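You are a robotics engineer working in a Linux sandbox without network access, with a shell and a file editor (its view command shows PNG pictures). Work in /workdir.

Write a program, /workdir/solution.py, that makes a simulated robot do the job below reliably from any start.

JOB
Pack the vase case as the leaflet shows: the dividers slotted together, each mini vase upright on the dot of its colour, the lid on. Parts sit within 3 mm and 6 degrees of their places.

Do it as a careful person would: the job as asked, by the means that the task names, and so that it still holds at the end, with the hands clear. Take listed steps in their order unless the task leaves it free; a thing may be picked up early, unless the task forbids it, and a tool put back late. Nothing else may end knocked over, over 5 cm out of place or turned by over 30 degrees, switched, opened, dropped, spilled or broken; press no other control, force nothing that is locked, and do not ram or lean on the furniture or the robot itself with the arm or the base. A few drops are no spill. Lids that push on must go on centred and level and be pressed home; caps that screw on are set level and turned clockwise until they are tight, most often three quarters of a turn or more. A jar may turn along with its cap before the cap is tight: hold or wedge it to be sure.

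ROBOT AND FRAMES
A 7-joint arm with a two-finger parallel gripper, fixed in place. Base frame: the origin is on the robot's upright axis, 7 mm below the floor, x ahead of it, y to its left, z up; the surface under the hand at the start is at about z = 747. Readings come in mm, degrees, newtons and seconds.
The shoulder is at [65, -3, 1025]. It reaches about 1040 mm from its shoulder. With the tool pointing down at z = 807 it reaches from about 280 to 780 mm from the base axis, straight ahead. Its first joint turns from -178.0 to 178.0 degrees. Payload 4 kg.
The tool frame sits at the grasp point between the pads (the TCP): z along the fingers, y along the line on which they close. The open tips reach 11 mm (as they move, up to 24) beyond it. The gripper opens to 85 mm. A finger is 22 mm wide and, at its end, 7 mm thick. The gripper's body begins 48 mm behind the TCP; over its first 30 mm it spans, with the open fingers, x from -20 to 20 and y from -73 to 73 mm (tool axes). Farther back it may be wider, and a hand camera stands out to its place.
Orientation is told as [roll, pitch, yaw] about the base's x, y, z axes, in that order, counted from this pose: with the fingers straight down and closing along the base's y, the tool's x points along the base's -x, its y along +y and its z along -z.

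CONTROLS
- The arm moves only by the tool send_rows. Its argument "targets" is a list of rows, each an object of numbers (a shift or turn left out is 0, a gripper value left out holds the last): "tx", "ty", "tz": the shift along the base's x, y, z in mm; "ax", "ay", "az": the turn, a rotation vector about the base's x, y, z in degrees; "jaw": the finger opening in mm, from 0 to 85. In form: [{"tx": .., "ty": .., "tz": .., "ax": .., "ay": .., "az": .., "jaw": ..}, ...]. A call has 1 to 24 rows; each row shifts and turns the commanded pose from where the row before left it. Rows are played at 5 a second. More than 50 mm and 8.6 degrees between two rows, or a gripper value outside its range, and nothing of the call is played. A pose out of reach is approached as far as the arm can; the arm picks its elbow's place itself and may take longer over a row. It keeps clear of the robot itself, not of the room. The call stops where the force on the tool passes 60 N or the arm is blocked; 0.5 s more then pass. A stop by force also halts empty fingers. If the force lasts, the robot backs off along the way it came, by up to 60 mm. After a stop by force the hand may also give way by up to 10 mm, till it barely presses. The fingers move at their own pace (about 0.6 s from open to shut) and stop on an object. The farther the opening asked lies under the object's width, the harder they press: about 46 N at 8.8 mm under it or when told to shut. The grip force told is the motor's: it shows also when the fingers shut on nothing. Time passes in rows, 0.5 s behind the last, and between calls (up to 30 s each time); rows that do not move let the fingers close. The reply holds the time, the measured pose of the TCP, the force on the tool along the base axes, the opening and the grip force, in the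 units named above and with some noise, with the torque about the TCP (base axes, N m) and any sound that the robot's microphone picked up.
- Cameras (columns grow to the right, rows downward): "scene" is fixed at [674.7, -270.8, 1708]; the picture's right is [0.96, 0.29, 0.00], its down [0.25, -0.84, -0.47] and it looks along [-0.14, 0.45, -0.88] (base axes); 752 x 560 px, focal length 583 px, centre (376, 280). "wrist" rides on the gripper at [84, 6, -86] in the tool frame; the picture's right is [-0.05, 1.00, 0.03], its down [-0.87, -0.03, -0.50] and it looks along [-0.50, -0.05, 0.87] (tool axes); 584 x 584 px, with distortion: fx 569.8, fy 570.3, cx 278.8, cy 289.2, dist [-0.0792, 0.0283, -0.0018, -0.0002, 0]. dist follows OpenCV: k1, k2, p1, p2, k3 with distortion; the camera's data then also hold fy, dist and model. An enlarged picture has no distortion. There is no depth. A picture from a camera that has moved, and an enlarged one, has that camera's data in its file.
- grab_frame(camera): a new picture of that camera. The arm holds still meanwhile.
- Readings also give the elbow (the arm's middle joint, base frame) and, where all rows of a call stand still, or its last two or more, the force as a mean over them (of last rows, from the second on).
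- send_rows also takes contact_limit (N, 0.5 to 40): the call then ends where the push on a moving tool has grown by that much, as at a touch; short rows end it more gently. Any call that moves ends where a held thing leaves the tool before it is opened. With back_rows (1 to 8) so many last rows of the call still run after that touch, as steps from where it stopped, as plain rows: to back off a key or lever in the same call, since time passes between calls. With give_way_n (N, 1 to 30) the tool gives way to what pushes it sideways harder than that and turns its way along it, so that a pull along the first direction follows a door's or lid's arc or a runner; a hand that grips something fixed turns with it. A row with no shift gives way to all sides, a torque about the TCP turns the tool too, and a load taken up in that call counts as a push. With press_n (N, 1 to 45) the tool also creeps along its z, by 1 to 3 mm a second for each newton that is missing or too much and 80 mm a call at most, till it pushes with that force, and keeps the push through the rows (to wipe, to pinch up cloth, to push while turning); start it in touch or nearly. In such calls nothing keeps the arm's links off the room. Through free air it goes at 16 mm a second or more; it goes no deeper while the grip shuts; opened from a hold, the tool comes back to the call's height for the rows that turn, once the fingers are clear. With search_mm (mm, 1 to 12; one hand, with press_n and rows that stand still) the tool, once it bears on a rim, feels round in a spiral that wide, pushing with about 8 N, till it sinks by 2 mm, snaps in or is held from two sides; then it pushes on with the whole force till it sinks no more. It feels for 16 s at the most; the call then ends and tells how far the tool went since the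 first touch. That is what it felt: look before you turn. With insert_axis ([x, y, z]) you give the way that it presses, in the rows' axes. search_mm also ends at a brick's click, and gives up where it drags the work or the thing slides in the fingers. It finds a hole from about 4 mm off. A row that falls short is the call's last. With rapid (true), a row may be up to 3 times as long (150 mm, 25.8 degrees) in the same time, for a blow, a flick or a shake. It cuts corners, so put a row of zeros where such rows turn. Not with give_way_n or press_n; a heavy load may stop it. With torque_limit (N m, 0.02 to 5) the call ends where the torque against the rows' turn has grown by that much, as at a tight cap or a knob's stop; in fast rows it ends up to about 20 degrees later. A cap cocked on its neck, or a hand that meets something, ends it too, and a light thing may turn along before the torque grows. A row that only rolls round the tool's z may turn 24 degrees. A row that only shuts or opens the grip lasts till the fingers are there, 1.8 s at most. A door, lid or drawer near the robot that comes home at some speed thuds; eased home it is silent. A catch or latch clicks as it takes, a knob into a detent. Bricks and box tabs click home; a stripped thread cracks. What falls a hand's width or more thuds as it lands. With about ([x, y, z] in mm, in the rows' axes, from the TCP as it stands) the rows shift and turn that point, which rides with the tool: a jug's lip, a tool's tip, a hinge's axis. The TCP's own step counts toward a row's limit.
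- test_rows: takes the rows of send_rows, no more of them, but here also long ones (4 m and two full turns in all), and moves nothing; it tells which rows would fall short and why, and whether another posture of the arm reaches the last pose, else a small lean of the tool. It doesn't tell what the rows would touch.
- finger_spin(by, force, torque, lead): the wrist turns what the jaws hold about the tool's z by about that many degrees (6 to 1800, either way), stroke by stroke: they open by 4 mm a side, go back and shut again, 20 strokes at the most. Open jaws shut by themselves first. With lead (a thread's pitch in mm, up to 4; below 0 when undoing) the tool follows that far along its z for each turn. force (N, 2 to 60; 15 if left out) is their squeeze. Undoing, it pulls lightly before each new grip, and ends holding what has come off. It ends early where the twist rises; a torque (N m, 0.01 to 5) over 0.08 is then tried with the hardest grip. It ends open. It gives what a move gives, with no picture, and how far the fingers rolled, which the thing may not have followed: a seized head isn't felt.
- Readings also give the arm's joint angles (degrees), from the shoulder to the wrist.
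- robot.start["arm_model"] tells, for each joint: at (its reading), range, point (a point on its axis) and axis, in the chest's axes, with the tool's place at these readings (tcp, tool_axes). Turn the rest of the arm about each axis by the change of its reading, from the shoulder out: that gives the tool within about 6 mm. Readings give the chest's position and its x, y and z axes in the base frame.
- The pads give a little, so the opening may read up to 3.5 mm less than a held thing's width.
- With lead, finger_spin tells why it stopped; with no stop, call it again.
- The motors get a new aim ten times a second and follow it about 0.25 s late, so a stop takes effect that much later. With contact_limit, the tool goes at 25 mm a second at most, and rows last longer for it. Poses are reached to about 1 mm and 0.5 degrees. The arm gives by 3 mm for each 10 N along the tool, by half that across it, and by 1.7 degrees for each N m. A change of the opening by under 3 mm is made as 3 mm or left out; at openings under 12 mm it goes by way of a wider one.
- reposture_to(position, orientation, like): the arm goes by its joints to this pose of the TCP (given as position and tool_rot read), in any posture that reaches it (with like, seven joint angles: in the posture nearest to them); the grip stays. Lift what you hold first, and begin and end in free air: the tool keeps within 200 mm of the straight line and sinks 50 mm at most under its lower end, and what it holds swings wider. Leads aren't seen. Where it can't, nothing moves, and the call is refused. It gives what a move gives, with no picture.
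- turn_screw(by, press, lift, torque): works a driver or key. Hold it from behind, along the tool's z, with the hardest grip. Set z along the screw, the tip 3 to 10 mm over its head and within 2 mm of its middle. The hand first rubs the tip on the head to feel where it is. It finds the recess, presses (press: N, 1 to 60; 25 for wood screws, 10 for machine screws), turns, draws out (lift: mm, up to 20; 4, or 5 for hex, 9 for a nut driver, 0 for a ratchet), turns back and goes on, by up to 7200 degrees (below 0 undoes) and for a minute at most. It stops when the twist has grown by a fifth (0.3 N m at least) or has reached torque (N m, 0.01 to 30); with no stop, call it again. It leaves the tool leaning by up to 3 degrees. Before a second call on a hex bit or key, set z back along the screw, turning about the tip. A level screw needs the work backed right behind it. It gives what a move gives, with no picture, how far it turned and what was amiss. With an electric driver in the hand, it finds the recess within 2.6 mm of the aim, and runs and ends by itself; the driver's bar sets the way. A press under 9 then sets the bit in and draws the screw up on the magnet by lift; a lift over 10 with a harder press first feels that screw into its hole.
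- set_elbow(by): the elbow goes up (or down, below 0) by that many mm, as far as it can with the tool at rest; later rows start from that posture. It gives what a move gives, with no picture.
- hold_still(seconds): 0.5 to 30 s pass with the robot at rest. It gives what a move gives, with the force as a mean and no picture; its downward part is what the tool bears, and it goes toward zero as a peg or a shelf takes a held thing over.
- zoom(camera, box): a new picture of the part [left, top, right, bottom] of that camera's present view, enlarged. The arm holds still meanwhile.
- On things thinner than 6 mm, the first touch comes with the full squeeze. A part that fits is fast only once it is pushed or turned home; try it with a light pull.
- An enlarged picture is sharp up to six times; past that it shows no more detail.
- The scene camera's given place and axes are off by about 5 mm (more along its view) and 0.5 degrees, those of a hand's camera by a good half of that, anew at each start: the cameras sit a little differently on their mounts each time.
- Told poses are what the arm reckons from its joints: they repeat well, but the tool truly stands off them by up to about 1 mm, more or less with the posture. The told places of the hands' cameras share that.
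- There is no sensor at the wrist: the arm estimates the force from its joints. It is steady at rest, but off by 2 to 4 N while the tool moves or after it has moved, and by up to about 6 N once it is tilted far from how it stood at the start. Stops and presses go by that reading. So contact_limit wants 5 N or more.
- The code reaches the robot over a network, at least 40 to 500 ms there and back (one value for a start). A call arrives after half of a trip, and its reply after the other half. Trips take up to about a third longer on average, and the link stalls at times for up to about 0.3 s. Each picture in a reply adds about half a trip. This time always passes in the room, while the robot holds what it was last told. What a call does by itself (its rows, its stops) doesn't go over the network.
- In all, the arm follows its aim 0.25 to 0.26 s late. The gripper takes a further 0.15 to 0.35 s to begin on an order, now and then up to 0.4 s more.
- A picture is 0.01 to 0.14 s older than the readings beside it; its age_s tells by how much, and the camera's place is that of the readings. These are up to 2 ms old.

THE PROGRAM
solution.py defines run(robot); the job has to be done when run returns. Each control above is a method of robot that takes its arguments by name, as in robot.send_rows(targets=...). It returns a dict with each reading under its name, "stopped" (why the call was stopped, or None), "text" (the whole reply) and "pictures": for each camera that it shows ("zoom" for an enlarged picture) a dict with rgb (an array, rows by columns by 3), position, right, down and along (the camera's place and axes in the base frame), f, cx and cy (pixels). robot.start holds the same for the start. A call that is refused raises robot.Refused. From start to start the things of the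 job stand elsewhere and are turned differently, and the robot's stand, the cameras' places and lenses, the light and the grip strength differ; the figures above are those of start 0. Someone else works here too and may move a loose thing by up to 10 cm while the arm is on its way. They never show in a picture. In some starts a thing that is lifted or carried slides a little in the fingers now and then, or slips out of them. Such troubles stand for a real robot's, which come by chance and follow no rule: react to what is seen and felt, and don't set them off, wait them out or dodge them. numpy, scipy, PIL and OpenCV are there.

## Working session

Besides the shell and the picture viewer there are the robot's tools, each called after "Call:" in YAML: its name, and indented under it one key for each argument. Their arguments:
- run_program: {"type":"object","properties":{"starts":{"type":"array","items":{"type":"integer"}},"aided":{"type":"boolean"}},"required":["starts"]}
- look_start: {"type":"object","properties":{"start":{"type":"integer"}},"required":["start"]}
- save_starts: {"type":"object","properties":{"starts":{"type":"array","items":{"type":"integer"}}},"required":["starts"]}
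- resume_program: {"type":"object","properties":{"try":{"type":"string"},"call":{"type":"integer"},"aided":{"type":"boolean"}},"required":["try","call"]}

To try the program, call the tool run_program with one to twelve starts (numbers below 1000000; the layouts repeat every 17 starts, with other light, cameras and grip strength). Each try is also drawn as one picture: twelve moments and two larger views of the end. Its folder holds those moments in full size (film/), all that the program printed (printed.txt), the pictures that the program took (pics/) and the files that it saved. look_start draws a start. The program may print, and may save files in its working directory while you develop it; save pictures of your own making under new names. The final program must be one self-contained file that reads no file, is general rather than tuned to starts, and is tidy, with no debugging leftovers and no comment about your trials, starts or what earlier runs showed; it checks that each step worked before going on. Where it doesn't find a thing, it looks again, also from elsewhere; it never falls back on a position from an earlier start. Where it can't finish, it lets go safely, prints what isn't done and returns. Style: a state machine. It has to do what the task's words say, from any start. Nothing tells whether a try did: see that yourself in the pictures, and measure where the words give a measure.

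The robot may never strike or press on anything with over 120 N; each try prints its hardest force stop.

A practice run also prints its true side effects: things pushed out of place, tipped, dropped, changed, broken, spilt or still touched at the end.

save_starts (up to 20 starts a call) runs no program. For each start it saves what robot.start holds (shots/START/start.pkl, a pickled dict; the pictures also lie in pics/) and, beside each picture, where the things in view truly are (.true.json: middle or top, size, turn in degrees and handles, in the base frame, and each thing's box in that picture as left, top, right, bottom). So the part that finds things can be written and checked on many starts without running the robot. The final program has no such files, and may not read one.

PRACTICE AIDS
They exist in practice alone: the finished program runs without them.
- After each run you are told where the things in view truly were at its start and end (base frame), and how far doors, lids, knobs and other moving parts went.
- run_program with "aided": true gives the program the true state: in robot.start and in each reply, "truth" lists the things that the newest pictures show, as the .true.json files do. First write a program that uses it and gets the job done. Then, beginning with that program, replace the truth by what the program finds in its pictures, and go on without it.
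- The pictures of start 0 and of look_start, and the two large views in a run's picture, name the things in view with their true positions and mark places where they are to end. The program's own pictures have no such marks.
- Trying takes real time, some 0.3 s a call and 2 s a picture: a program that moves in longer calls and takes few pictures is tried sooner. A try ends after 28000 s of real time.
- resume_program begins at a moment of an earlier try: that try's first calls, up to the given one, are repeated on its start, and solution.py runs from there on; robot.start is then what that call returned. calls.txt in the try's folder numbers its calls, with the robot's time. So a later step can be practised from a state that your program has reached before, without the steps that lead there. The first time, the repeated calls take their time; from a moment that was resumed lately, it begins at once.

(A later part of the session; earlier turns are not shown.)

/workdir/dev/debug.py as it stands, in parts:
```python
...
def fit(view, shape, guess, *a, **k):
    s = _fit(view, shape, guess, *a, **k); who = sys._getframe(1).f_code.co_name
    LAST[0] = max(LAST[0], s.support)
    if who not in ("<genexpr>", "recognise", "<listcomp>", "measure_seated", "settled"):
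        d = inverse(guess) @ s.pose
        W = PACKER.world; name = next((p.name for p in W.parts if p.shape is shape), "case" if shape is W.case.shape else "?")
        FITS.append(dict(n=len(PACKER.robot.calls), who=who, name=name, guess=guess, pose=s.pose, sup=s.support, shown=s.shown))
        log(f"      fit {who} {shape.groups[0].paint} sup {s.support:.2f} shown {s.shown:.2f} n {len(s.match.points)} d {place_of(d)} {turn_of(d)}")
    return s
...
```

Call:
run_program:
  starts: [1000,1001,1002,1003,1004,1005]
  aided: false

```text
start 1000: the program ran to its end; ended at 3037 s after 1452 calls; force stops 0; side effects: none; picture: runs/056_start1000/film.png
truly, at the start (base frame, mm): vase case middle [459.0, 243.0, 770.0], turned -51.0 degrees; long divider middle [590.0, 320.0, 769.0], turned 132.0 degrees; short divider middle [443.0, 459.0, 769.0], turned 133.0 degrees; short divider middle [442.0, 497.0, 769.0], turned 138.0 degrees; red mini vase middle [685.0, 47.0, 781.0], turned -12.0 degrees; orange mini vase middle [522.0, -29.0, 776.0], turned -77.0 degrees; yellow mini vase middle [781.0, 58.0, 781.0], turned -47.0 degrees; green mini vase middle [440.0, 101.0, 781.0], turned 173.0 degrees; blue mini vase middle [551.0, 83.0, 781.0], turned 40.0 degrees; purple mini vase middle [755.0, -107.0, 777.0], turned 160.0 degrees; clear case lid middle [237.0, 453.0, 785.0], turned -146.0 degrees; blue project board middle [517.0, 256.0, 753.0], turned -48.0 degrees
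truly, at the end (base frame, mm): vase case middle [456.0, 241.0, 770.0], turned -51.0 degrees; long divider middle [456.0, 240.0, 774.0], turned 129.0 degrees; short divider middle [472.0, 221.0, 774.0], turned -150.0 degrees; short divider middle [441.0, 260.0, 774.0], turned 37.0 degrees; red mini vase middle [445.0, 292.0, 787.0], turned 37.0 degrees; orange mini vase middle [483.0, 253.0, 787.0], turned 48.0 degrees; yellow mini vase middle [510.0, 216.0, 787.0], turned -56.0 degrees; green mini vase middle [404.0, 265.0, 787.0], turned 126.0 degrees; blue mini vase middle [436.0, 226.0, 787.0], turned 38.0 degrees; purple mini vase middle [466.0, 186.0, 787.0], turned 129.0 degrees; clear case lid middle [544.0, 402.0, 787.0], turned -49.0 degrees
Not done: lid

start 1001: the program ran to its end; ended at 763 s after 530 calls; force stops 0; side effects: none; picture: runs/056_start1001/film.png
truly, at the start (base frame, mm): vase case middle [467.0, 211.0, 769.0], turned -143.0 degrees; long divider middle [586.0, 325.0, 767.0], turned 136.0 degrees; short divider middle [387.0, 440.0, 767.0], turned 120.0 degrees; short divider middle [435.0, 476.0, 767.0], turned 142.0 degrees; red mini vase middle [632.0, 28.0, 780.0], turned 18.0 degrees; orange mini vase middle [727.0, 201.0, 780.0], turned -33.0 degrees; yellow mini vase middle [703.0, -112.0, 780.0], turned -101.0 degrees; green mini vase middle [814.0, 99.0, 780.0], turned -83.0 degrees; blue mini vase middle [768.0, 10.0, 780.0], turned -136.0 degrees; purple mini vase middle [681.0, 284.0, 780.0], turned 177.0 degrees; clear case lid middle [320.0, 358.0, 785.0], turned 142.0 degrees
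truly, at the end (base frame, mm): vase case middle [466.0, 212.0, 769.0], turned -143.0 degrees; long divider middle [466.0, 212.0, 773.0], turned -143.0 degrees; short divider middle [445.0, 196.0, 773.0], turned -53.0 degrees; short divider middle [487.0, 227.0, 773.0], turned 127.0 degrees; red mini vase middle [523.0, 222.0, 786.0], turned 37.0 degrees; orange mini vase middle [482.0, 191.0, 786.0], turned -54.0 degrees; yellow mini vase middle [440.0, 160.0, 786.0], turned -144.0 degrees; green mini vase middle [492.0, 263.0, 786.0], turned -143.0 degrees; blue mini vase middle [450.0, 233.0, 786.0], turned -143.0 degrees; purple mini vase middle [410.0, 200.0, 786.0], turned -143.0 degrees; clear case lid middle [466.0, 212.0, 808.0], turned 37.0 degrees; blue project board middle [517.0, 253.0, 752.0], turned -44.0 degrees; vase case leaflet middle [731.0, 489.0, 876.0], turned -33.0 degrees

start 1002: the program ran to its end; ended at 884 s after 627 calls; force stops 0; side effects: none; picture: runs/056_start1002/film.png
truly, at the start (base frame, mm): vase case middle [486.0, 265.0, 773.0], turned -139.0 degrees; long divider middle [586.0, 383.0, 771.0], turned 141.0 degrees; short divider middle [392.0, 457.0, 771.0], turned 150.0 degrees; short divider middle [425.0, 498.0, 771.0], turned 124.0 degrees; red mini vase middle [695.0, 199.0, 784.0], turned 55.0 degrees; orange mini vase middle [612.0, 246.0, 784.0], turned 128.0 degrees; yellow mini vase middle [698.0, 301.0, 784.0], turned -144.0 degrees; green mini vase middle [595.0, 92.0, 784.0], turned 75.0 degrees; blue mini vase middle [865.0, 105.0, 784.0], turned -85.0 degrees; purple mini vase middle [769.0, -13.0, 784.0], turned 0.0 degrees; clear case lid middle [247.0, 409.0, 788.0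], turned -76.0 degrees
truly, at the end (base frame, mm): vase case middle [486.0, 266.0, 773.0], turned -139.0 degrees; long divider middle [486.0, 266.0, 777.0], turned -139.0 degrees; short divider middle [505.0, 283.0, 777.0], turned 131.0 degrees; short divider middle [467.0, 249.0, 777.0], turned -50.0 degrees; red mini vase middle [540.0, 280.0, 790.0], turned 41.0 degrees; orange mini vase middle [502.0, 246.0, 790.0], turned 131.0 degrees; yellow mini vase middle [464.0, 212.0, 790.0], turned -138.0 degrees; green mini vase middle [508.0, 318.0, 790.0], turned 131.0 degrees; blue mini vase middle [470.0, 284.0, 790.0], turned -49.0 degrees; purple mini vase middle [432.0, 251.0, 790.0], turned 131.0 degrees; clear case lid middle [486.0, 266.0, 812.0], turned -139.0 degrees; blue project board middle [523.0, 292.0, 756.0], turned -39.0 degrees; vase case leaflet middle [732.0, 536.0, 880.0], turned -50.0 degrees

start 1003: the program ran to its end; ended at 835 s after 568 calls; force stops 0; side effects: none; picture: runs/056_start1003/film.png
truly, at the start (base frame, mm): vase case middle [475.0, 169.0, 772.0], turned -155.0 degrees; long divider middle [606.0, 319.0, 770.0], turned 131.0 degrees; short divider middle [444.0, 452.0, 770.0], turned 117.0 degrees; short divider middle [495.0, 483.0, 770.0], turned 146.0 degrees; red mini vase middle [715.0, 19.0, 783.0], turned -30.0 degrees; orange mini vase middle [775.0, 183.0, 783.0], turned -117.0 degrees; yellow mini vase middle [601.0, -50.0, 783.0], turned 179.0 degrees; green mini vase middle [612.0, 54.0, 783.0], turned -64.0 degrees; blue mini vase middle [822.0, 112.0, 783.0], turned 175.0 degrees; purple mini vase middle [604.0, 125.0, 783.0], turned -69.0 degrees; clear case lid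 middle [287.0, 450.0, 787.0], turned 124.0 degrees; blue project board middle [545.0, 268.0, 756.0], turned -51.0 degrees
truly, at the end (base frame, mm): vase case middle [475.0, 170.0, 772.0], turned -155.0 degrees; long divider middle [475.0, 170.0, 776.0], turned -155.0 degrees; short divider middle [498.0, 181.0, 776.0], turned -66.0 degrees; short divider middle [452.0, 160.0, 776.0], turned -65.0 degrees; red mini vase middle [530.0, 169.0, 789.0], turned -66.0 degrees; orange mini vase middle [485.0, 147.0, 789.0], turned 114.0 degrees; yellow mini vase middle [440.0, 127.0, 789.0], turned -155.0 degrees; green mini vase middle [509.0, 213.0, 789.0], turned -66.0 degrees; blue mini vase middle [464.0, 191.0, 789.0], turned 24.0 degrees; purple mini vase middle [420.0, 171.0, 789.0], turned -65.0 degrees; clear case lid middle [475.0, 170.0, 810.0], turned 25.0 degrees; blue project board middle [545.0, 268.0, 756.0], turned -51.0 degrees; vase case leaflet middle [787.0, 478.0, 880.0], turned -37.0 degrees

start 1004: the program ran to its end; ended at 968 s after 624 calls; force stops 0; side effects: none; picture: runs/056_start1004/film.png
truly, at the start (base frame, mm): vase case middle [607.0, 268.0, 766.0], turned -90.0 degrees; long divider middle [686.0, 377.0, 764.0], turned 135.0 degrees; short divider middle [493.0, 485.0, 764.0], turned 139.0 degrees; short divider middle [536.0, 509.0, 764.0], turned 138.0 degrees; red mini vase middle [497.0, 157.0, 773.0], turned -159.0 degrees; orange mini vase middle [789.0, -54.0, 777.0], turned -89.0 degrees; yellow mini vase middle [676.0, 36.0, 777.0], turned 132.0 degrees; green mini vase middle [780.0, 259.0, 777.0], turned 33.0 degrees; blue mini vase middle [732.0, 163.0, 777.0], turned -34.0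 degrees; purple mini vase middle [906.0, 138.0, 777.0], turned 97.0 degrees; clear case lid middle [333.0, 448.0, 781.0], turned -98.0 degrees; blue project board middle [613.0, 297.0, 749.0], turned -45.0 degrees
truly, at the end (base frame, mm): vase case middle [609.0, 270.0, 766.0], turned -90.0 degrees; long divider middle [608.0, 269.0, 770.0], turned -90.0 degrees; short divider middle [609.0, 244.0, 770.0], turned -179.0 degrees; short divider middle [608.0, 295.0, 770.0], turned -179.0 degrees; red mini vase middle [634.0, 320.0, 783.0], turned 0.0 degrees; orange mini vase middle [635.0, 271.0, 783.0], turned -90.0 degrees; yellow mini vase middle [634.0, 220.0, 783.0], turned -179.0 degrees; green mini vase middle [583.0, 319.0, 783.0], turned 0.0 degrees; blue mini vase middle [583.0, 269.0, 783.0], turned 0.0 degrees; purple mini vase middle [584.0, 219.0, 783.0], turned -180.0 degrees; clear case lid middle [608.0, 270.0, 804.0], turned -89.0 degrees; blue project board middle [613.0, 297.0, 749.0], turned -45.0 degrees; vase case leaflet middle [856.0, 466.0, 874.0], turned -43.0 degrees

start 1005: the program ran to its end; ended at 1161 s after 686 calls; force stops 0; side effects: none; picture: runs/056_start1005/film.png
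truly, at the start (base frame, mm): vase case middle [436.0, 296.0, 770.0], turned -132.0 degrees; long divider middle [519.0, 372.0, 768.0], turned 132.0 degrees; short divider middle [359.0, 503.0, 768.0], turned 132.0 degrees; short divider middle [385.0, 515.0, 768.0], turned 137.0 degrees; red mini vase middle [769.0, 19.0, 766.0], turned -131.0 degrees; orange mini vase middle [625.0, -93.0, 772.0], turned -51.0 degrees; yellow mini vase middle [736.0, 128.0, 780.0], turned -62.0 degrees; green mini vase middle [543.0, -66.0, 775.0], turned -4.0 degrees; blue mini vase middle [369.0, 175.0, 780.0], turned -72.0 degrees; purple mini vase middle [622.0, 156.0, 780.0], turned -34.0 degrees; clear case lid middle [231.0, 479.0, 784.0], turned -23.0 degrees; blue project board middle [450.0, 310.0, 753.0], turned -48.0 degrees
truly, at the end (base frame, mm): vase case middle [444.0, 304.0, 770.0], turned -132.0 degrees; long divider middle [444.0, 304.0, 773.0], turned -132.0 degrees; short divider middle [461.0, 322.0, 773.0], turned 137.0 degrees; short divider middle [428.0, 287.0, 773.0], turned 137.0 degrees; red mini vase middle [495.0, 323.0, 785.0], turned -132.0 degrees; orange mini vase middle [462.0, 289.0, 785.0], turned 48.0 degrees; yellow mini vase middle [429.0, 252.0, 785.0], turned -42.0 degrees; green mini vase middle [459.0, 356.0, 785.0], turned 138.0 degrees; blue mini vase middle [426.0, 321.0, 785.0], turned -132.0 degrees; purple mini vase middle [393.0, 284.0, 785.0], turned -42.0 degrees; clear case lid middle [445.0, 304.0, 806.0], turned -132.0 degrees; blue project board middle [450.0, 310.0, 753.0], turned -48.0 degrees; vase case leaflet middle [674.0, 520.0, 878.0], turned -46.0 degrees
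```

```bash
cd /workdir; python dev/summ.py 056 | cut -c1-600; grep -n "TROUBLE" runs/056_start1000/log.txt | cut -c1-120 | head -50; cat dev/seg.sh dev/tr.sh
```

```text
056_start1000 lid   #448 grasp:blue is no longer where it was; #598 carry:held thing left tool; commanded pos; #612 check:lid does not sit right; #695 seat:lid does not go down; #707 carry:case is no longer where it was; #718 carry:held thing left tool; commanded pos; #765 find:lid is not to be seen x14
056_start1001 lid   
056_start1002 lid   
056_start1003 lid   #74 grasp:held thing left tool; commanded pose
056_start1004 lid   
056_start1005 lid   #135 check:second short does not sit right
1866:  TROUBLE #448 grasp: the blue vase is no longer where it was
2289:  TROUBLE #598 carry: the arm did not arrive: stopped in row 15: the held thing left the tool; the commanded pos
2341:  TROUBLE #612 check: the lid does not sit right
2566:  TROUBLE #695 seat: the lid does not go down
2643:  TROUBLE #707 carry: the case is no longer where it was
2681:  TROUBLE #718 carry: the arm did not arrive: stopped in row 14: the held thing left the tool; the commanded pos
3126:  TROUBLE #765 find: the lid is not to be seen
3665:  TROUBLE #807 find: the lid is not to be seen
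4344:  TROUBLE #890 find: the lid is not to be seen
4915:  TROUBLE #932 find: the lid is not to be seen
5477:  TROUBLE #974 find: the lid is not to be seen
6065:  TROUBLE #1049 find: the lid is not to be seen
6617:  TROUBLE #1091 find: the lid is not to be seen
7218:  TROUBLE #1133 find: the lid is not to be seen
7826:  TROUBLE #1208 find: the lid is not to be seen
8405:  TROUBLE #1250 find: the lid is not to be seen
8945:  TROUBLE #1292 find: the lid is not to be seen
9546:  TROUBLE #1367 find: the lid is not to be seen
10098:  TROUBLE #1409 find: the lid is not to be seen
10638:  TROUBLE #1451 find: the lid is not to be seen
#!/bin/bash
# seg.sh run from to
sed -n "/^   #$2 /,/^   #$3 /p" /workdir/runs/$1/log.txt | grep -v "fit settled" | sed 's/  */ /g; s/send_rows //; s/lim=None //; s/ t=[0-9.]*//; s/, / /g; s/stopped in row/STOP/; s/the force on the tool changed.*/force/' | cut -c1-${4:-150}
#!/bin/bash
# tr.sh run [from] [n]
sed -n "/^   #${2:-1} /,\$p" /workdir/runs/$1/log.txt | awk '/^[A-Z]+ /{st=$1} /TROUBLE|^      study.*False|^  plan/{print} /^  = / && st=="FIND"{print}' | sed 's/  */ /g; s/\[ /[/g; s/ \]/]/g; s/the //g; s/ divider//; s/ short//; s/TROUBLE //; s/\([0-9]\)\.[0-9]*/\1/g; s/arm did not arrive: //' | cut -c1-95 | head -${3:-40}
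```

View /workdir/runs/056_start1000/film.png

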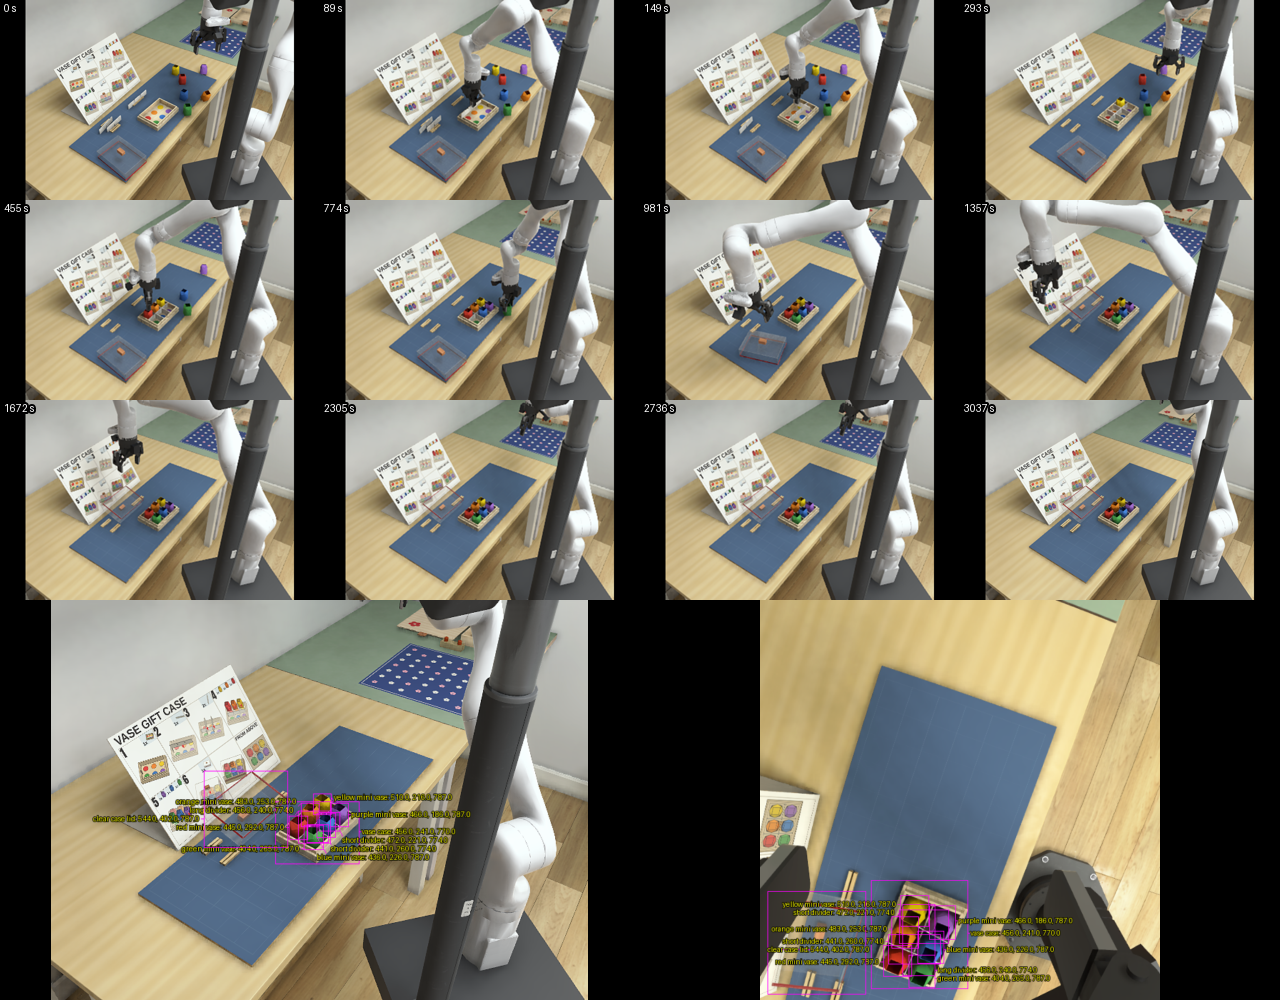

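```bash
cd /workdir; dev/seg.sh 056_start1000 578 720 170 | grep -v "n=1 p" | grep -v "pic " | head -150
```

```text
 #578 n=8 p=[476.7 267.3 1011.7] r=[-1.0 -1.2 -155.2] F=[-0.6 -0.1 -1.9] w=49.9 0.0N 
 fit refit dot sup 0.93 shown 0.90 n 456 d [-0.3 0.36 -0.03] [0.04 0.02 0.04]
 fit refit dot sup 0.51 shown 0.84 n 425 d [-0.3 -1.97 -0.13] [0.01 0. 0.06]
 fit refit dot sup 0.93 shown 0.90 n 456 d [-0.3 -4.64 -0.03] [0.04 0.02 0.04]
 fit refit dot sup 0.59 shown 0.89 n 447 d [1.13 0.31 0.22] [0.04 0. 0.03]
 fit refit dot sup 0.22 shown 0.84 n 422 d [ 1.12 -1.97 0.06] [ 0. -0. 0.04]
 fit refit dot sup 0.59 shown 0.89 n 447 d [ 1.13 -4.68 0.24] [0.04 0. 0.03]
 fit refit dot sup 0.54 shown 0.90 n 454 d [-2.55 0.32 0.14] [0.04 0. 0.02]
 fit refit dot sup 0.19 shown 0.84 n 423 d [-2.48 -1.96 -0.03] [0. 0. 0.05]
 fit refit dot sup 0.54 shown 0.90 n 455 d [-2.57 -4.69 0.18] [0.04 0. 0.02]
 follow case sup 0.93 shown 0.90 d [-0.3 0.4 -0.1] [0. 0. 0.]
 sits long ok 0.97 [ 0. -0.3 0. ] [0. 0. 0.1]
 sits first ok 0.98 [0. 0.5 0. ] [-0. 0. 0.4]
 sits second ok 0.99 [0. 0.3 0. ] [ 0. 0. -0.3]
 sits yellow ok 0.96 [ 0.5 0.1 -0. ] [-0. 0. -1.]
 sits orange ok 0.94 [-0.4 -1.1 -0.1] [-0. 0. 0.]
 sits red ok 0.91 [-1. -0.1 -0. ] [ 0. -0. -0.4]
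 sits purple ok 0.91 [ 0.5 1.2 -0. ] [-0. -0. -0.8]
 sits blue ok 0.90 [-0.1 0.1 -0. ] [ 0. -0. -0.3]
 sits green ok 0.88 [-0.6 -0.4 -0. ] [ 0. -0. -2.7]
 = green vase [405.27 265.76 760.05] 
 = case [457.28 242.02 754.01] 
CHOOSE green vase cpu 76
FIND lid cpu 76
 #581 n=12 p=[228.5 512.3 1019.6] r=[0.3 -8.2 -102.3] F=[-1.8 -1.5 -1.6] w=85.3 0.1N 
 fit refit handle sup 0.77 shown 1.00 n 386 d [ 0.51 -0.18 -0.09] [-0.01 0.02 0.04]
 fit refit handle sup 0.76 shown 1.00 n 386 d [ 0.51 4.81 -0.09] [-0.01 0.02 0.03]
 fit refit handle sup 0.77 shown 1.00 n 386 d [ 0.51 -5.17 -0.07] [-0.01 0.02 0.05]
 fit refit handle sup 0.53 shown 1.00 n 386 d [ 2.67 -0.21 -0.15] [-0.02 -0. 0.01]
 fit refit handle sup 0.17 shown 1.00 n 386 d [2.3 2.15 0.01] [ 0. -0. 2.37]
 fit refit handle sup 0.52 shown 1.00 n 386 d [ 1.77 -5.21 -0.14] [-0.01 0.01 0.01]
 fit refit handle sup 0.77 shown 1.00 n 386 d [-4.48 -0.18 -0.08] [-0.01 0.02 0.04]
 fit refit handle sup 0.84 shown 1.00 n 338 d [-4.43 4.73 -0.13] [-0.01 0.04 -0.03]
 fit refit handle sup 0.77 shown 1.00 n 386 d [-4.48 -5.17 -0.08] [-0.01 0.02 0.03]
 follow lid sup 0.77 shown 1.00 d [ 0.4 -0.3 -0.3] [-0. 0. 0.]
 #583 reposture_to n=0 p=[228.0 512.3 1021.3] r=[0.2 -8.2 -102.3] F=[-1.3 -1.6 -1.0] w=85.3 0.2N 
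 = lid [235.35 452.96 753.81] 
GRASP lid cpu 76
 #584 n=10 p=[235.7 452.6 876.4] r=[0.0 -0.3 -145.6] F=[-0.4 -0.8 -2.0] w=33.6 0.0N 
 fit refit handle sup 0.88 shown 0.82 n 352 d [-0.04 0.47 0.23] [-0.02 0.05 -0. ]
 fit refit handle sup 0.69 shown 0.82 n 352 d [-0.05 4.84 0.18] [ 0. 0.05 -0.01]
 fit refit handle sup 0.88 shown 0.82 n 352 d [-0.05 -4.53 0.23] [-0.02 0.05 -0. ]
 fit refit handle sup 0.88 shown 0.82 n 352 d [4.93 0.47 0.23] [-0.02 0.05 0. ]
 fit refit handle sup 0.89 shown 0.82 n 352 d [4.93 5.47 0.22] [-0.02 0.04 -0.02]
 fit refit handle sup 0.88 shown 0.82 n 352 d [ 4.92 -4.53 0.22] [-0.02 0.04 0. ]
 fit refit handle sup 0.88 shown 0.82 n 352 d [-5.03 0.47 0.24] [-0.02 0.05 -0. ]
 fit refit handle sup 0.27 shown 0.82 n 353 d [-5.01 2.41 0.11] [ 0. 0.02 -0.97]
 fit refit handle sup 0.88 shown 0.82 n 352 d [-5.01 -4.53 0.25] [-0.02 0.05 -0.01]
 confirm lid sup 0.88 shown 0.82 d [-0. 0.5 0.3] [-0. 0. -0.]
 fit refit handle sup 0.88 shown 0.82 n 352 d [-0.04 0.47 0.23] [-0.02 0.05 -0. ]
 fit refit handle sup 0.69 shown 0.82 n 352 d [-0.05 4.84 0.18] [ 0. 0.05 -0.01]
 fit refit handle sup 0.88 shown 0.82 n 352 d [-0.05 -4.53 0.23] [-0.02 0.05 -0. ]
 fit refit handle sup 0.88 shown 0.82 n 352 d [4.93 0.47 0.23] [-0.02 0.05 0. ]
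 fit refit handle sup 0.89 shown 0.82 n 352 d [4.93 5.47 0.22] [-0.02 0.04 -0.02]
 fit refit handle sup 0.88 shown 0.82 n 352 d [ 4.92 -4.53 0.22] [-0.02 0.04 0. ]
 fit refit handle sup 0.88 shown 0.82 n 352 d [-5.03 0.47 0.24] [-0.02 0.05 -0. ]
 fit refit handle sup 0.27 shown 0.82 n 353 d [-5.01 2.41 0.11] [ 0. 0.02 -0.97]
 fit refit handle sup 0.88 shown 0.82 n 352 d [-5.01 -4.53 0.25] [-0.02 0.05 -0.01]
 follow lid sup 0.88 shown 0.82 d [-0. 0.5 0.3] [-0. 0. -0.]
 #587 n=16 lim=6.0 p=[235.1 453.6 826.3] r=[0.0 -0.3 -145.6] F=[-0.3 -0.5 -1.1] w=33.6 0.1N 
 #593 n=4 p=[234.8 453.3 850.8] r=[0.0 -0.3 -145.6] F=[-1.9 -0.2 -2.9] w=17.7 61.1N 
 plan [ 0. 0. 72.35] pitch 0 w 17.5 bank 0.0 True [457.29 242.03 778.25]
CARRY lid cpu 77
 #598 n=19 p=[410.3 285.8 904.5] r=[0.2 -0.1 146.9] F=[-0.6 -0.6 -1.0] w=9.3 0.1N STOP 15: the held thing left the tool; the commanded pose is now the measured one 
 TROUBLE #598 carry: the arm did not arrive: STOP 15: the held thing left the tool; the commanded pos
 = lid [235.06 453.33 754.11] 
 = case [457.28 242.02 754.01] 
RECOVER lid cpu 77
 #605 n=4 p=[410.3 286.1 934.9] r=[0.1 0.0 147.0] F=[-1.0 -1.1 -2.0] w=23.2 0.1N 
CHECK lid cpu 77
 #606 n=12 p=[475.7 266.4 1012.1] r=[-0.6 -1.6 -155.3] F=[-1.2 -0.1 -2.2] w=23.2 0.1N 
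 fit refit dot sup 0.77 shown 0.95 n 478 d [-0.08 -0.44 -0.05] [ 0.02 0.02 -0.03]
 fit refit dot sup 0.41 shown 0.91 n 459 d [-0.09 2.53 -0.2 ] [-0. 0. -0.06]
 fit refit dot sup 0.42 shown 0.98 n 495 d [-0.06 0.38 -0.15] [ 0. 0.02 -0.03]
 fit refit dot sup 0.54 shown 0.93 n 470 d [ 1.4 -0.5 0.27] [ 0.03 -0. -0.05]
 fit refit dot sup 0.55 shown 0.92 n 466 d [1.4 4.48 0.21] [ 0.03 -0. -0.02]
 fit refit dot sup 0.22 shown 0.96 n 485 d [1.34 0.52 0.04] [-0. -0. 0.05]
 fit refit dot sup 0.48 shown 0.94 n 474 d [-0.92 -0.49 0.27] [ 0.03 0.01 -0.04]
 fit refit dot sup 0.21 shown 0.90 n 456 d [-0.9 2.02 0.01] [ 0. 0. -2.2]
 fit refit dot sup 0.23 shown 0.96 n 487 d [-1.02 -1.42 -0. ] [-0. -0. -1.58]
 follow case sup 0.77 shown 0.95 d [-0.1 -0.4 -0.1] [-0. -0. -0.]
 sits lid False 0.22 [-63.6 -9.4 53.8] [-0.2 0.1 18. ]
 #609 n=13 p=[440.0 268.4 1012.2] r=[-0.5 -1.4 -85.0] F=[-0.9 -0.1 -1.4] w=85.3 0.0N 
 fit refit dot sup 0.75 shown 0.95 n 498 d [0.65 0.16 0.13] [-0.04 0. 0.01]
 fit refit dot sup 0.38 shown 0.90 n 471 d [ 0.64 -0.49 0.08] [ 0. 0. -0.01]
 fit refit dot sup 0.45 shown 0.95 n 495 d [0.69 0.85 0.05] [ 0. 0.03 -0.01]
 fit refit dot sup 0.54 shown 0.97 n 507 d [0.73 0.14 0.12] [-0.03 -0.01 -0.01]
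 fit refit dot sup 0.19 shown 0.91 n 474 d [ 0.65 -0.49 -0.03] [-0. -0. -0.09]
 fit refit dot sup 0.28 shown 0.97 n 504 d [ 0.77 0.9 -0.05] [ 0.01 0. -0.06]
 fit refit dot sup 0.53 shown 0.92 n 465 d [2.01 0.15 0.11] [-0.02 -0. 0.01]
 fit refit dot sup 0.19 shown 0.86 n 434 d [ 2.03 -0.49 -0.02] [-0. 0. -0.03]
 fit refit dot sup 0.25 shown 0.91 n 459 d [ 2.02 0.85 -0.08] [ 0.01 0. -0.07]
 follow case sup 0.75 shown 0.95 d [0.7 0.1 0.2] [-0.1 -0. 0. ]
 sits lid OFF 0.40 [-3.6 1.3 -0.1] [ 0. 0. -0.]
 #611 n=22 p=[486.7 232.6 1011.6] r=[-0.4 -1.3 134.9] F=[-1.3 -0.5 -2.3] w=85.3 0.1N 
 fit refit dot sup 0.77 shown 0.97 n 504 d [-0.47 0.44 0.07] [ 0.01 -0.06 -0. ]
 fit refit dot sup 0.41 shown 0.90 n 471 d [-0.49 0.56 -0.15] [-0. -0.06 0.01]
 fit refit dot sup 0.42 shown 0.93 n 488 d [-0.45 -1.13 -0.09] [ 0.01 -0.06 -0.12]
 fit refit dot sup 0.56 shown 0.94 n 492 d [2.12 0.43 0.21] [ 0. -0.01 -0.01]
 fit refit dot sup 0.21 shown 0.89 n 465 d [ 1.95 0.59 -0.01] [ 0. -0.01 -0.02]
 fit refit dot sup 0.15 shown 0.91 n 477 d [ 0.33 -1.17 0.02] [ 0.01 -0. -0.07]
 fit refit dot sup 0.53 shown 0.99 n 515 d [0.24 0.41 0.18] [ 0.01 0. -0. ]
 fit refit dot sup 0.20 shown 0.93 n 484 d [ 0.25 0.58 -0.02] [-0. 0. 0.02]
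 fit refit dot sup 0.23 shown 0.96 n 501 d [ 0.27 -1.15 0.01] [ 0.01 0. -0.04]
 follow case sup 0.77 shown 0.97 d [-0.5 0.5 -0. ] [ 0. -0.1 -0. ]
 sits lid False 0.25 [-3.6 1.3 -0.1] [ 0. 0. -0.]
 TROUBLE #612 check: the lid does not sit right
 = lid [455.84 245.57 778.14] 
 = case [457.08 242.02 754.04] 
RECOVER lid cpu 79
 #615 reposture_to n=0 p=[487.3 233.3 1012.2] r=[-0.6 -1.5 134.9] F=[-0.5 -1.7 -0.4] w=85.3 0.0N 
 #616 n=4 p=[488.0 232.3 1042.0] r=[-0.6 -1.5 134.9] F=[-0.6 0.1 -2.2] w=85.3 0.0N 
CHOOSE lid cpu 79
FIND lid cpu 79
 #617 n=13 p=[476.1 267.6 1012.1] r=[-0.5 -1.2 -155.2] F=[-1.0 -1.4 -1.1] w=85.3 0.0N 
 fit refit handle sup 0.16 shown 0.86 n 353 d [ 1.16 1.87 -0. ] [-0. -0. -0.05]
 fit refit handle sup 0.06 shown 0.90 n 368 d [-0.91 -0.53 0.01] [-0. -0. 0.72]
 fit refit handle sup 0.16 shown 0.87 n 354 d [ 0.59 -1.56 0.02] [-0. 0. -0.06]
 fit refit handle sup 0.20 shown 0.87 n 354 d [ 0.36 1.85 -0.01] [ 0. 0.01 -0.1 ]
 fit refit handle sup 0.09 shown 0.94 n 385 d [0.37 0.87 0.01] [-0. 0. -0.11]
 fit refit handle sup 0.19 shown 0.87 n 355 d [ 0.37 -1.56 0.02] [ 0. 0.01 -0.08]
 fit refit handle sup 0.19 shown 0.92 n 375 d [-1.74 1.85 -0.01] [ 0. 0. -0.05]
 fit refit handle sup 0.09 shown 0.92 n 375 d [-1.73 -1.84 -0.03] [ 0. 0. -0.03]
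 fit refit handle sup 0.17 shown 0.91 n 374 d [-1.76 -1.58 0.01] [-0. 0. -0.05]
 review lid sup 0.20 shown 0.87 d [-4.6 1.9 -0. ] [ 0. 0. -0.1]
 fit refit handle sup 0.33 shown 0.81 n 313 d [2.66 0.16 0.01] [-0.01 0. 0.86]
 fit refit handle sup 0.27 shown 0.81 n 313 d [2.23 3.97 0.02] [ 0.01 -0. -0.82]
 fit refit handle sup 0.33 shown 0.81 n 314 d [ 2.63 -3.79 -0. ] [-0.02 0. 1.84]
 fit refit handle sup 0.28 shown 0.81 n 314 d [6.25 0.04 0.01] [-0. 0. 0.71]
 fit refit handle sup 0.18 shown 0.81 n 313 d [1.76 3.17 0.01] [ 0. 0. -1.45]
 fit refit handle sup 0.21 shown 0.82 n 315 d [ 1.29 -3.88 -0.02] [-0.02 0. 1.75]
 fit refit handle sup 0.33 shown 0.81 n 313 d [-1.99 0.2 0.01] [-0.01 0. 0.87]
 fit refit handle sup 0.22 shown 0.82 n 315 d [-1.85 3.35 0.01] [ 0. 0. -1.37]
 fit refit handle sup 0.32 shown 0.81 n 314 d [-1.68 -3.86 -0.01] [-0.03 -0. 1.8 ]
 spot lid sup 0.33 shown 0.81 d [ 2.9 0.2 -0. ] [-0. 0. 0.9]
 fit refit handle sup 0.25 shown 0.60 n 215 d [ 0.3 0.01 -0.01] [0. 0. 0.25]
 fit refit handle sup 0.13 shown 0.70 n 299 d [ 0.33 -2.04 -0.01] [-0. 0. 0.25]
 fit refit handle sup 0.22 shown 0.56 n 191 d [ 0.31 -1.83 -0.02] [-0. 0. 0.3]
 fit refit handle sup 0.25 shown 0.64 n 231 d [1.75 0. 0.01] [ 0. -0. -0.27]
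 fit refit handle sup 0.11 shown 0.72 n 307 d [ 1.85 -2.3 0.01] [ 0. -0. -3.64]
 fit refit handle sup 0.21 shown 0.60 n 204 d [ 2.67 -2.19 -0.01] [0. 0. 0.79]
 fit refit handle sup 0.22 shown 0.57 n 207 d [2.66 0.03 0.01] [0. 0. 0.31]
 fit refit handle sup 0.11 shown 0.70 n 298 d [ 2.65 -2.18 -0. ] [-0. 0. 0.26]
 fit refit handle sup 0.09 shown 0.55 n 188 d [-1.03 -1.96 0. ] [-0. 0. 1.36]
 spot lid sup 0.25 shown 0.60 d [ 0.3 0. -0. ] [0. 0. 0.2]
 fit refit dot sup 0.77 shown 0.95 n 479 d [-0.22 -0.44 0.05] [ 0.03 0.02 -0.07]
 fit refit dot sup 0.43 shown 0.90 n 457 d [-0.23 2.33 -0.1 ] [-0. 0.01 -0.06]
 fit refit dot sup 0.43 shown 0.98 n 494 d [-0.21 0.31 -0.09] [ 0. 0.02 -0.06]
 fit refit dot sup 0.55 shown 0.93 n 469 d [ 1.25 -0.48 0.25] [ 0.03 0. -0.07]
 fit refit dot sup 0.19 shown 0.90 n 452 d [1.2 2.07 0.04] [-0. 0. -0.1]
```

```bash
cd /workdir; sed -i 's/grep -v "fit settled"/grep -v "fit settled\\|fit refit"/' dev/seg.sh; sed -i 's/"measure_seated", "settled"/"measure_seated", "settled", "refit", "refit_held"/' dev/debug.py; dev/seg.sh 056_start1000 617 722 140 | grep -v "n=1 p\|pic \|spot \|review\|follow\| = case" | head -90
```

```text
 #617 n=13 p=[476.1 267.6 1012.1] r=[-0.5 -1.2 -155.2] F=[-1.0 -1.4 -1.1] w=85.3 0.0N 
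 #619 n=12 p=[300.0 525.3 1155.0] r=[-1.7 6.7 -122.4] F=[-1.9 1.0 -2.5] w=85.3 0.1N 
 #621 n=12 p=[530.8 277.9 1154.6] r=[-1.8 6.7 -157.2] F=[0.5 -0.8 -1.5] w=85.3 0.1N 
 #623 n=11 p=[685.6 23.7 1152.6] r=[-2.9 16.6 174.2] F=[0.5 -1.0 -2.0] w=85.3 0.0N 
 #625 n=13 p=[509.3 181.4 1061.5] r=[0.2 -8.3 115.1] F=[0.9 -0.8 0.4] w=85.3 0.0N 
 #627 n=16 p=[520.0 298.9 1061.8] r=[-0.1 -8.0 -155.1] F=[0.6 -0.5 -0.8] w=85.3 0.0N 
 #629 n=16 p=[402.0 309.8 1061.8] r=[0.1 -8.2 -65.0] F=[-1.9 -1.9 -1.0] w=85.3 0.0N 
 #631 n=16 p=[409.4 230.4 1070.1] r=[-2.5 16.7 -155.1] F=[-0.3 0.6 -2.3] w=85.3 0.1N 
 fit discover_in_space handle sup 0.07 shown 0.28 n 465 d [ -3.61 -2.86 -11.67] [-4.51 4.24 0.94]
 study lid True 0.82
 #633 reposture_to n=0 p=[409.5 230.7 1069.7] r=[-2.5 16.7 -155.0] F=[-1.0 -1.2 -2.4] w=85.3 0.0N 
 = lid [384.03 282.18 785.16] 
GRASP lid cpu 106
 #634 n=21 p=[343.6 300.3 900.0] r=[0.1 -20.9 -24.7] F=[-1.1 -1.3 -1.2] w=33.6 0.1N 
 #637 n=16 lim=6.0 p=[359.4 293.3 853.1] r=[-0.2 -21.5 -24.7] F=[-0.9 -1.5 -2.3] w=33.6 0.0N 
 #643 n=4 p=[359.4 293.3 877.8] r=[-0.2 -21.5 -24.7] F=[-0.6 -1.9 -2.1] w=17.7 61.5N 
 plan [ 0. 0. 72.35] pitch 0 w 17.5 bank 0.0 False [290. 440. 753.92]
CARRY lid cpu 107
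 #648 n=20 p=[289.5 439.7 869.8] r=[0.0 -0.1 -119.9] F=[-0.7 -0.3 -2.1] w=17.7 62.7N 
 load lid est [0.17 0.04 5.04] [-0. -1.94 -0. ] sup 0.48 
 = lid [288.59 438.61 793.27] 
SEAT lid cpu 107
 #655 n=24 lim=6.0 p=[289.3 439.4 838.4] r=[0.0 1.3 -119.8] F=[-0.6 -1.1 2.4] w=17.7 62.6N 
 #656 n=3 lim=6.0 p=[289.5 440.1 835.5] r=[-0.1 1.9 -119.8] F=[0.2 -0.5 5.1] w=17.7 62.6N 
 seated [1.52 0.58 4.22] [0.1 0.04 0.21]
RELEASE lid cpu 107
 #659 n=7 p=[287.6 437.1 884.7] r=[-0.1 2.0 -119.9] F=[-1.0 -0.4 -2.2] w=23.2 0.1N 
CHECK lid cpu 107
 = lid [290.26 441.61 758.14] 
CHOOSE lid cpu 107
FIND lid cpu 107
 #660 n=16 p=[347.1 424.8 1007.5] r=[0.1 -8.0 145.7] F=[0.9 -1.9 -0.9] w=23.5 0.0N 
 #663 n=16 p=[305.6 497.5 1007.0] r=[0.2 -8.1 -124.4] F=[-1.5 -2.6 -0.7] w=84.7 0.0N 
 #665 n=16 p=[234.0 457.9 1007.6] r=[0.0 -8.2 -34.2] F=[-2.4 -1.6 0.4] w=84.7 0.0N 
 #667 n=16 p=[258.2 404.9 1009.4] r=[-2.7 16.6 -124.4] F=[-0.9 -1.3 -0.8] w=84.7 0.1N 
 fit discover_in_space handle sup 0.76 shown 1.00 n 1640 d [-4.12 1.2 -4.17] [ 0.11 0.05 -0.13]
 study lid True 0.76
 #669 reposture_to n=0 p=[258.0 405.0 1009.3] r=[-2.7 16.6 -124.3] F=[-0.7 -0.5 -1.7] w=84.7 0.2N 
 = lid [287.28 438.61 753.92] 
GRASP lid cpu 125
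 #670 n=16 p=[286.9 439.2 875.7] r=[-0.1 0.1 -29.9] F=[-0.6 -0.3 -2.1] w=46.7 0.0N 
 #673 n=15 lim=6.0 p=[287.0 439.0 824.9] r=[-0.1 0.1 -30.0] F=[-0.3 0.2 -1.0] w=46.7 0.2N 
 #679 n=4 p=[287.2 439.0 849.6] r=[-0.1 0.1 -30.0] F=[-2.1 -0.6 -3.4] w=30.7 83.0N 
 plan [ 0. 0. 71.6] pitch 0 w 30.6 bank 0.0 True [457.57 242.13 778.26]
CARRY lid cpu 125
 #684 n=21 p=[458.6 242.1 893.2] r=[0.3 -0.1 -141.3] F=[-1.7 -1.6 0.1] w=30.7 83.5N 
 load lid est [-0.14 -0. 0.04] [-0. -1.61 0. ] sup 0.34 
 confirm case sup 0.71 shown 0.78 d [ 0.3 -0.1 -0.4] [-0. -0. 0.]
 = lid [457.32 241.07 822.13] 
SEAT lid cpu 126
 #690 n=3 p=[457.3 242.3 889.1] r=[0.0 1.9 -141.3] F=[-1.0 -2.4 -2.1] w=30.7 83.5N 
 #691 n=24 lim=6.0 p=[457.3 242.3 858.5] r=[-0.1 1.6 -141.3] F=[-0.3 -1.6 -3.7] w=30.7 83.6N STOP 24: force
 #692 n=24 p=[457.4 243.4 857.5] r=[0.0 1.5 -140.7] F=[-1.0 1.0 -1.7] w=30.7 83.9N 
 #693 n=24 p=[457.1 242.4 857.7] r=[0.0 1.5 -141.3] F=[-1.3 -0.8 -1.2] w=30.7 83.8N 
 #694 n=6 lim=6.0 p=[457.3 242.4 857.7] r=[0.0 1.5 -141.3] F=[-0.7 -0.7 -1.2] w=30.7 83.9N STOP 4: force
 load lid est [-0.14 -0. 0.04] [-0. -1.61 0. ] sup 0.33 KEPT
 TROUBLE #695 seat: the lid does not go down
 seated [-0.44 -0.11 8.1 ] [-0.35 0.03 -0.02]
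RECOVER lid cpu 127
 #701 n=4 p=[457.1 242.5 887.3] r=[0.0 1.5 -141.2] F=[-1.2 -1.0 -1.8] w=30.7 83.6N 
CARRY lid cpu 127
 load lid est [-1.63 0. 0.04] [-0. -1.2 0.01] sup 0.38 
 confirm case sup 0.63 shown 0.77 d [1.2 1.8 0.1] [ 0. 0. -0.3]
 TROUBLE #707 carry: the case is no longer where it was
 = lid [455.79 242.15 822.09] 
RECOVER lid cpu 128
 #713 n=4 p=[457.5 242.1 923.6] r=[0.0 1.5 -141.2] F=[-1.6 -0.4 -2.1] w=30.7 83.5N 
CARRY lid cpu 128
 #714 n=9 p=[487.3 274.4 1034.1] r=[-0.6 -1.3 -154.9] F=[1.0 -1.3 -2.7] w=30.7 83.6N 
 load lid est [-1.6 0. 0.04] [-0. -1.02 0.01] sup 0.41 
 #716 n=18 p=[300.1 524.8 1155.1] r=[-1.8 6.6 -122.4] F=[-0.5 -0.7 -2.9] w=30.7 84.3N 
 load lid est [-0.95 0. 0.07] [-0. -2.17 0.01] sup 0.40 
 #718 n=18 p=[480.6 330.6 1155.5] r=[-1.8 6.5 -149.7] F=[-0.9 -1.6 -0.9] w=20.0 0.0N STOP 14: the held thing left the tool; the commanded po
 TROUBLE #718 carry: the arm did not arrive: STOP 14: the held thing left the tool; the commanded pos
 = lid [ 300.78 530.51 1083.98] 
RECOVER lid cpu 129
```

```bash
cd /workdir/dev; grep -o "#[0-9]* pic" ../runs/056_start1000/log.txt | tr -d '#pic\n' | tr ' ' '\n' | awk '$1>600 && $1<745' | tr '\n' ' '; cat raw.py
```

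```text
608 610 612 618 620 622 624 626 628 630 632 635 653 662 664 666 668 671 689 695 707 715 717 729 731 733 735 737 739 741 743 """raw.py size cols run:n,n run:n"""
from rp import *
import sys
ims=[]
for a in sys.argv[3:]:
    r,ns=a.split(':'); R=Run(r)
    for n in ns.split(','):
        n=min(p for p in R.pics if p>=int(n)); im=cv2.imread(R.files[n]); cv2.putText(im,f"{r.split('start')[-1]}:{n}",(4,24),0,.8,(0,255,255),2); ims.append(im)
mont(ims,'/workdir/v/a.jpg',int(sys.argv[2]),int(sys.argv[1]))
```

```bash
cd /workdir/dev; python raw.py 400 4 056_start1000:580,608,626,689,695,707,715,733
```

```text
(no output)
```

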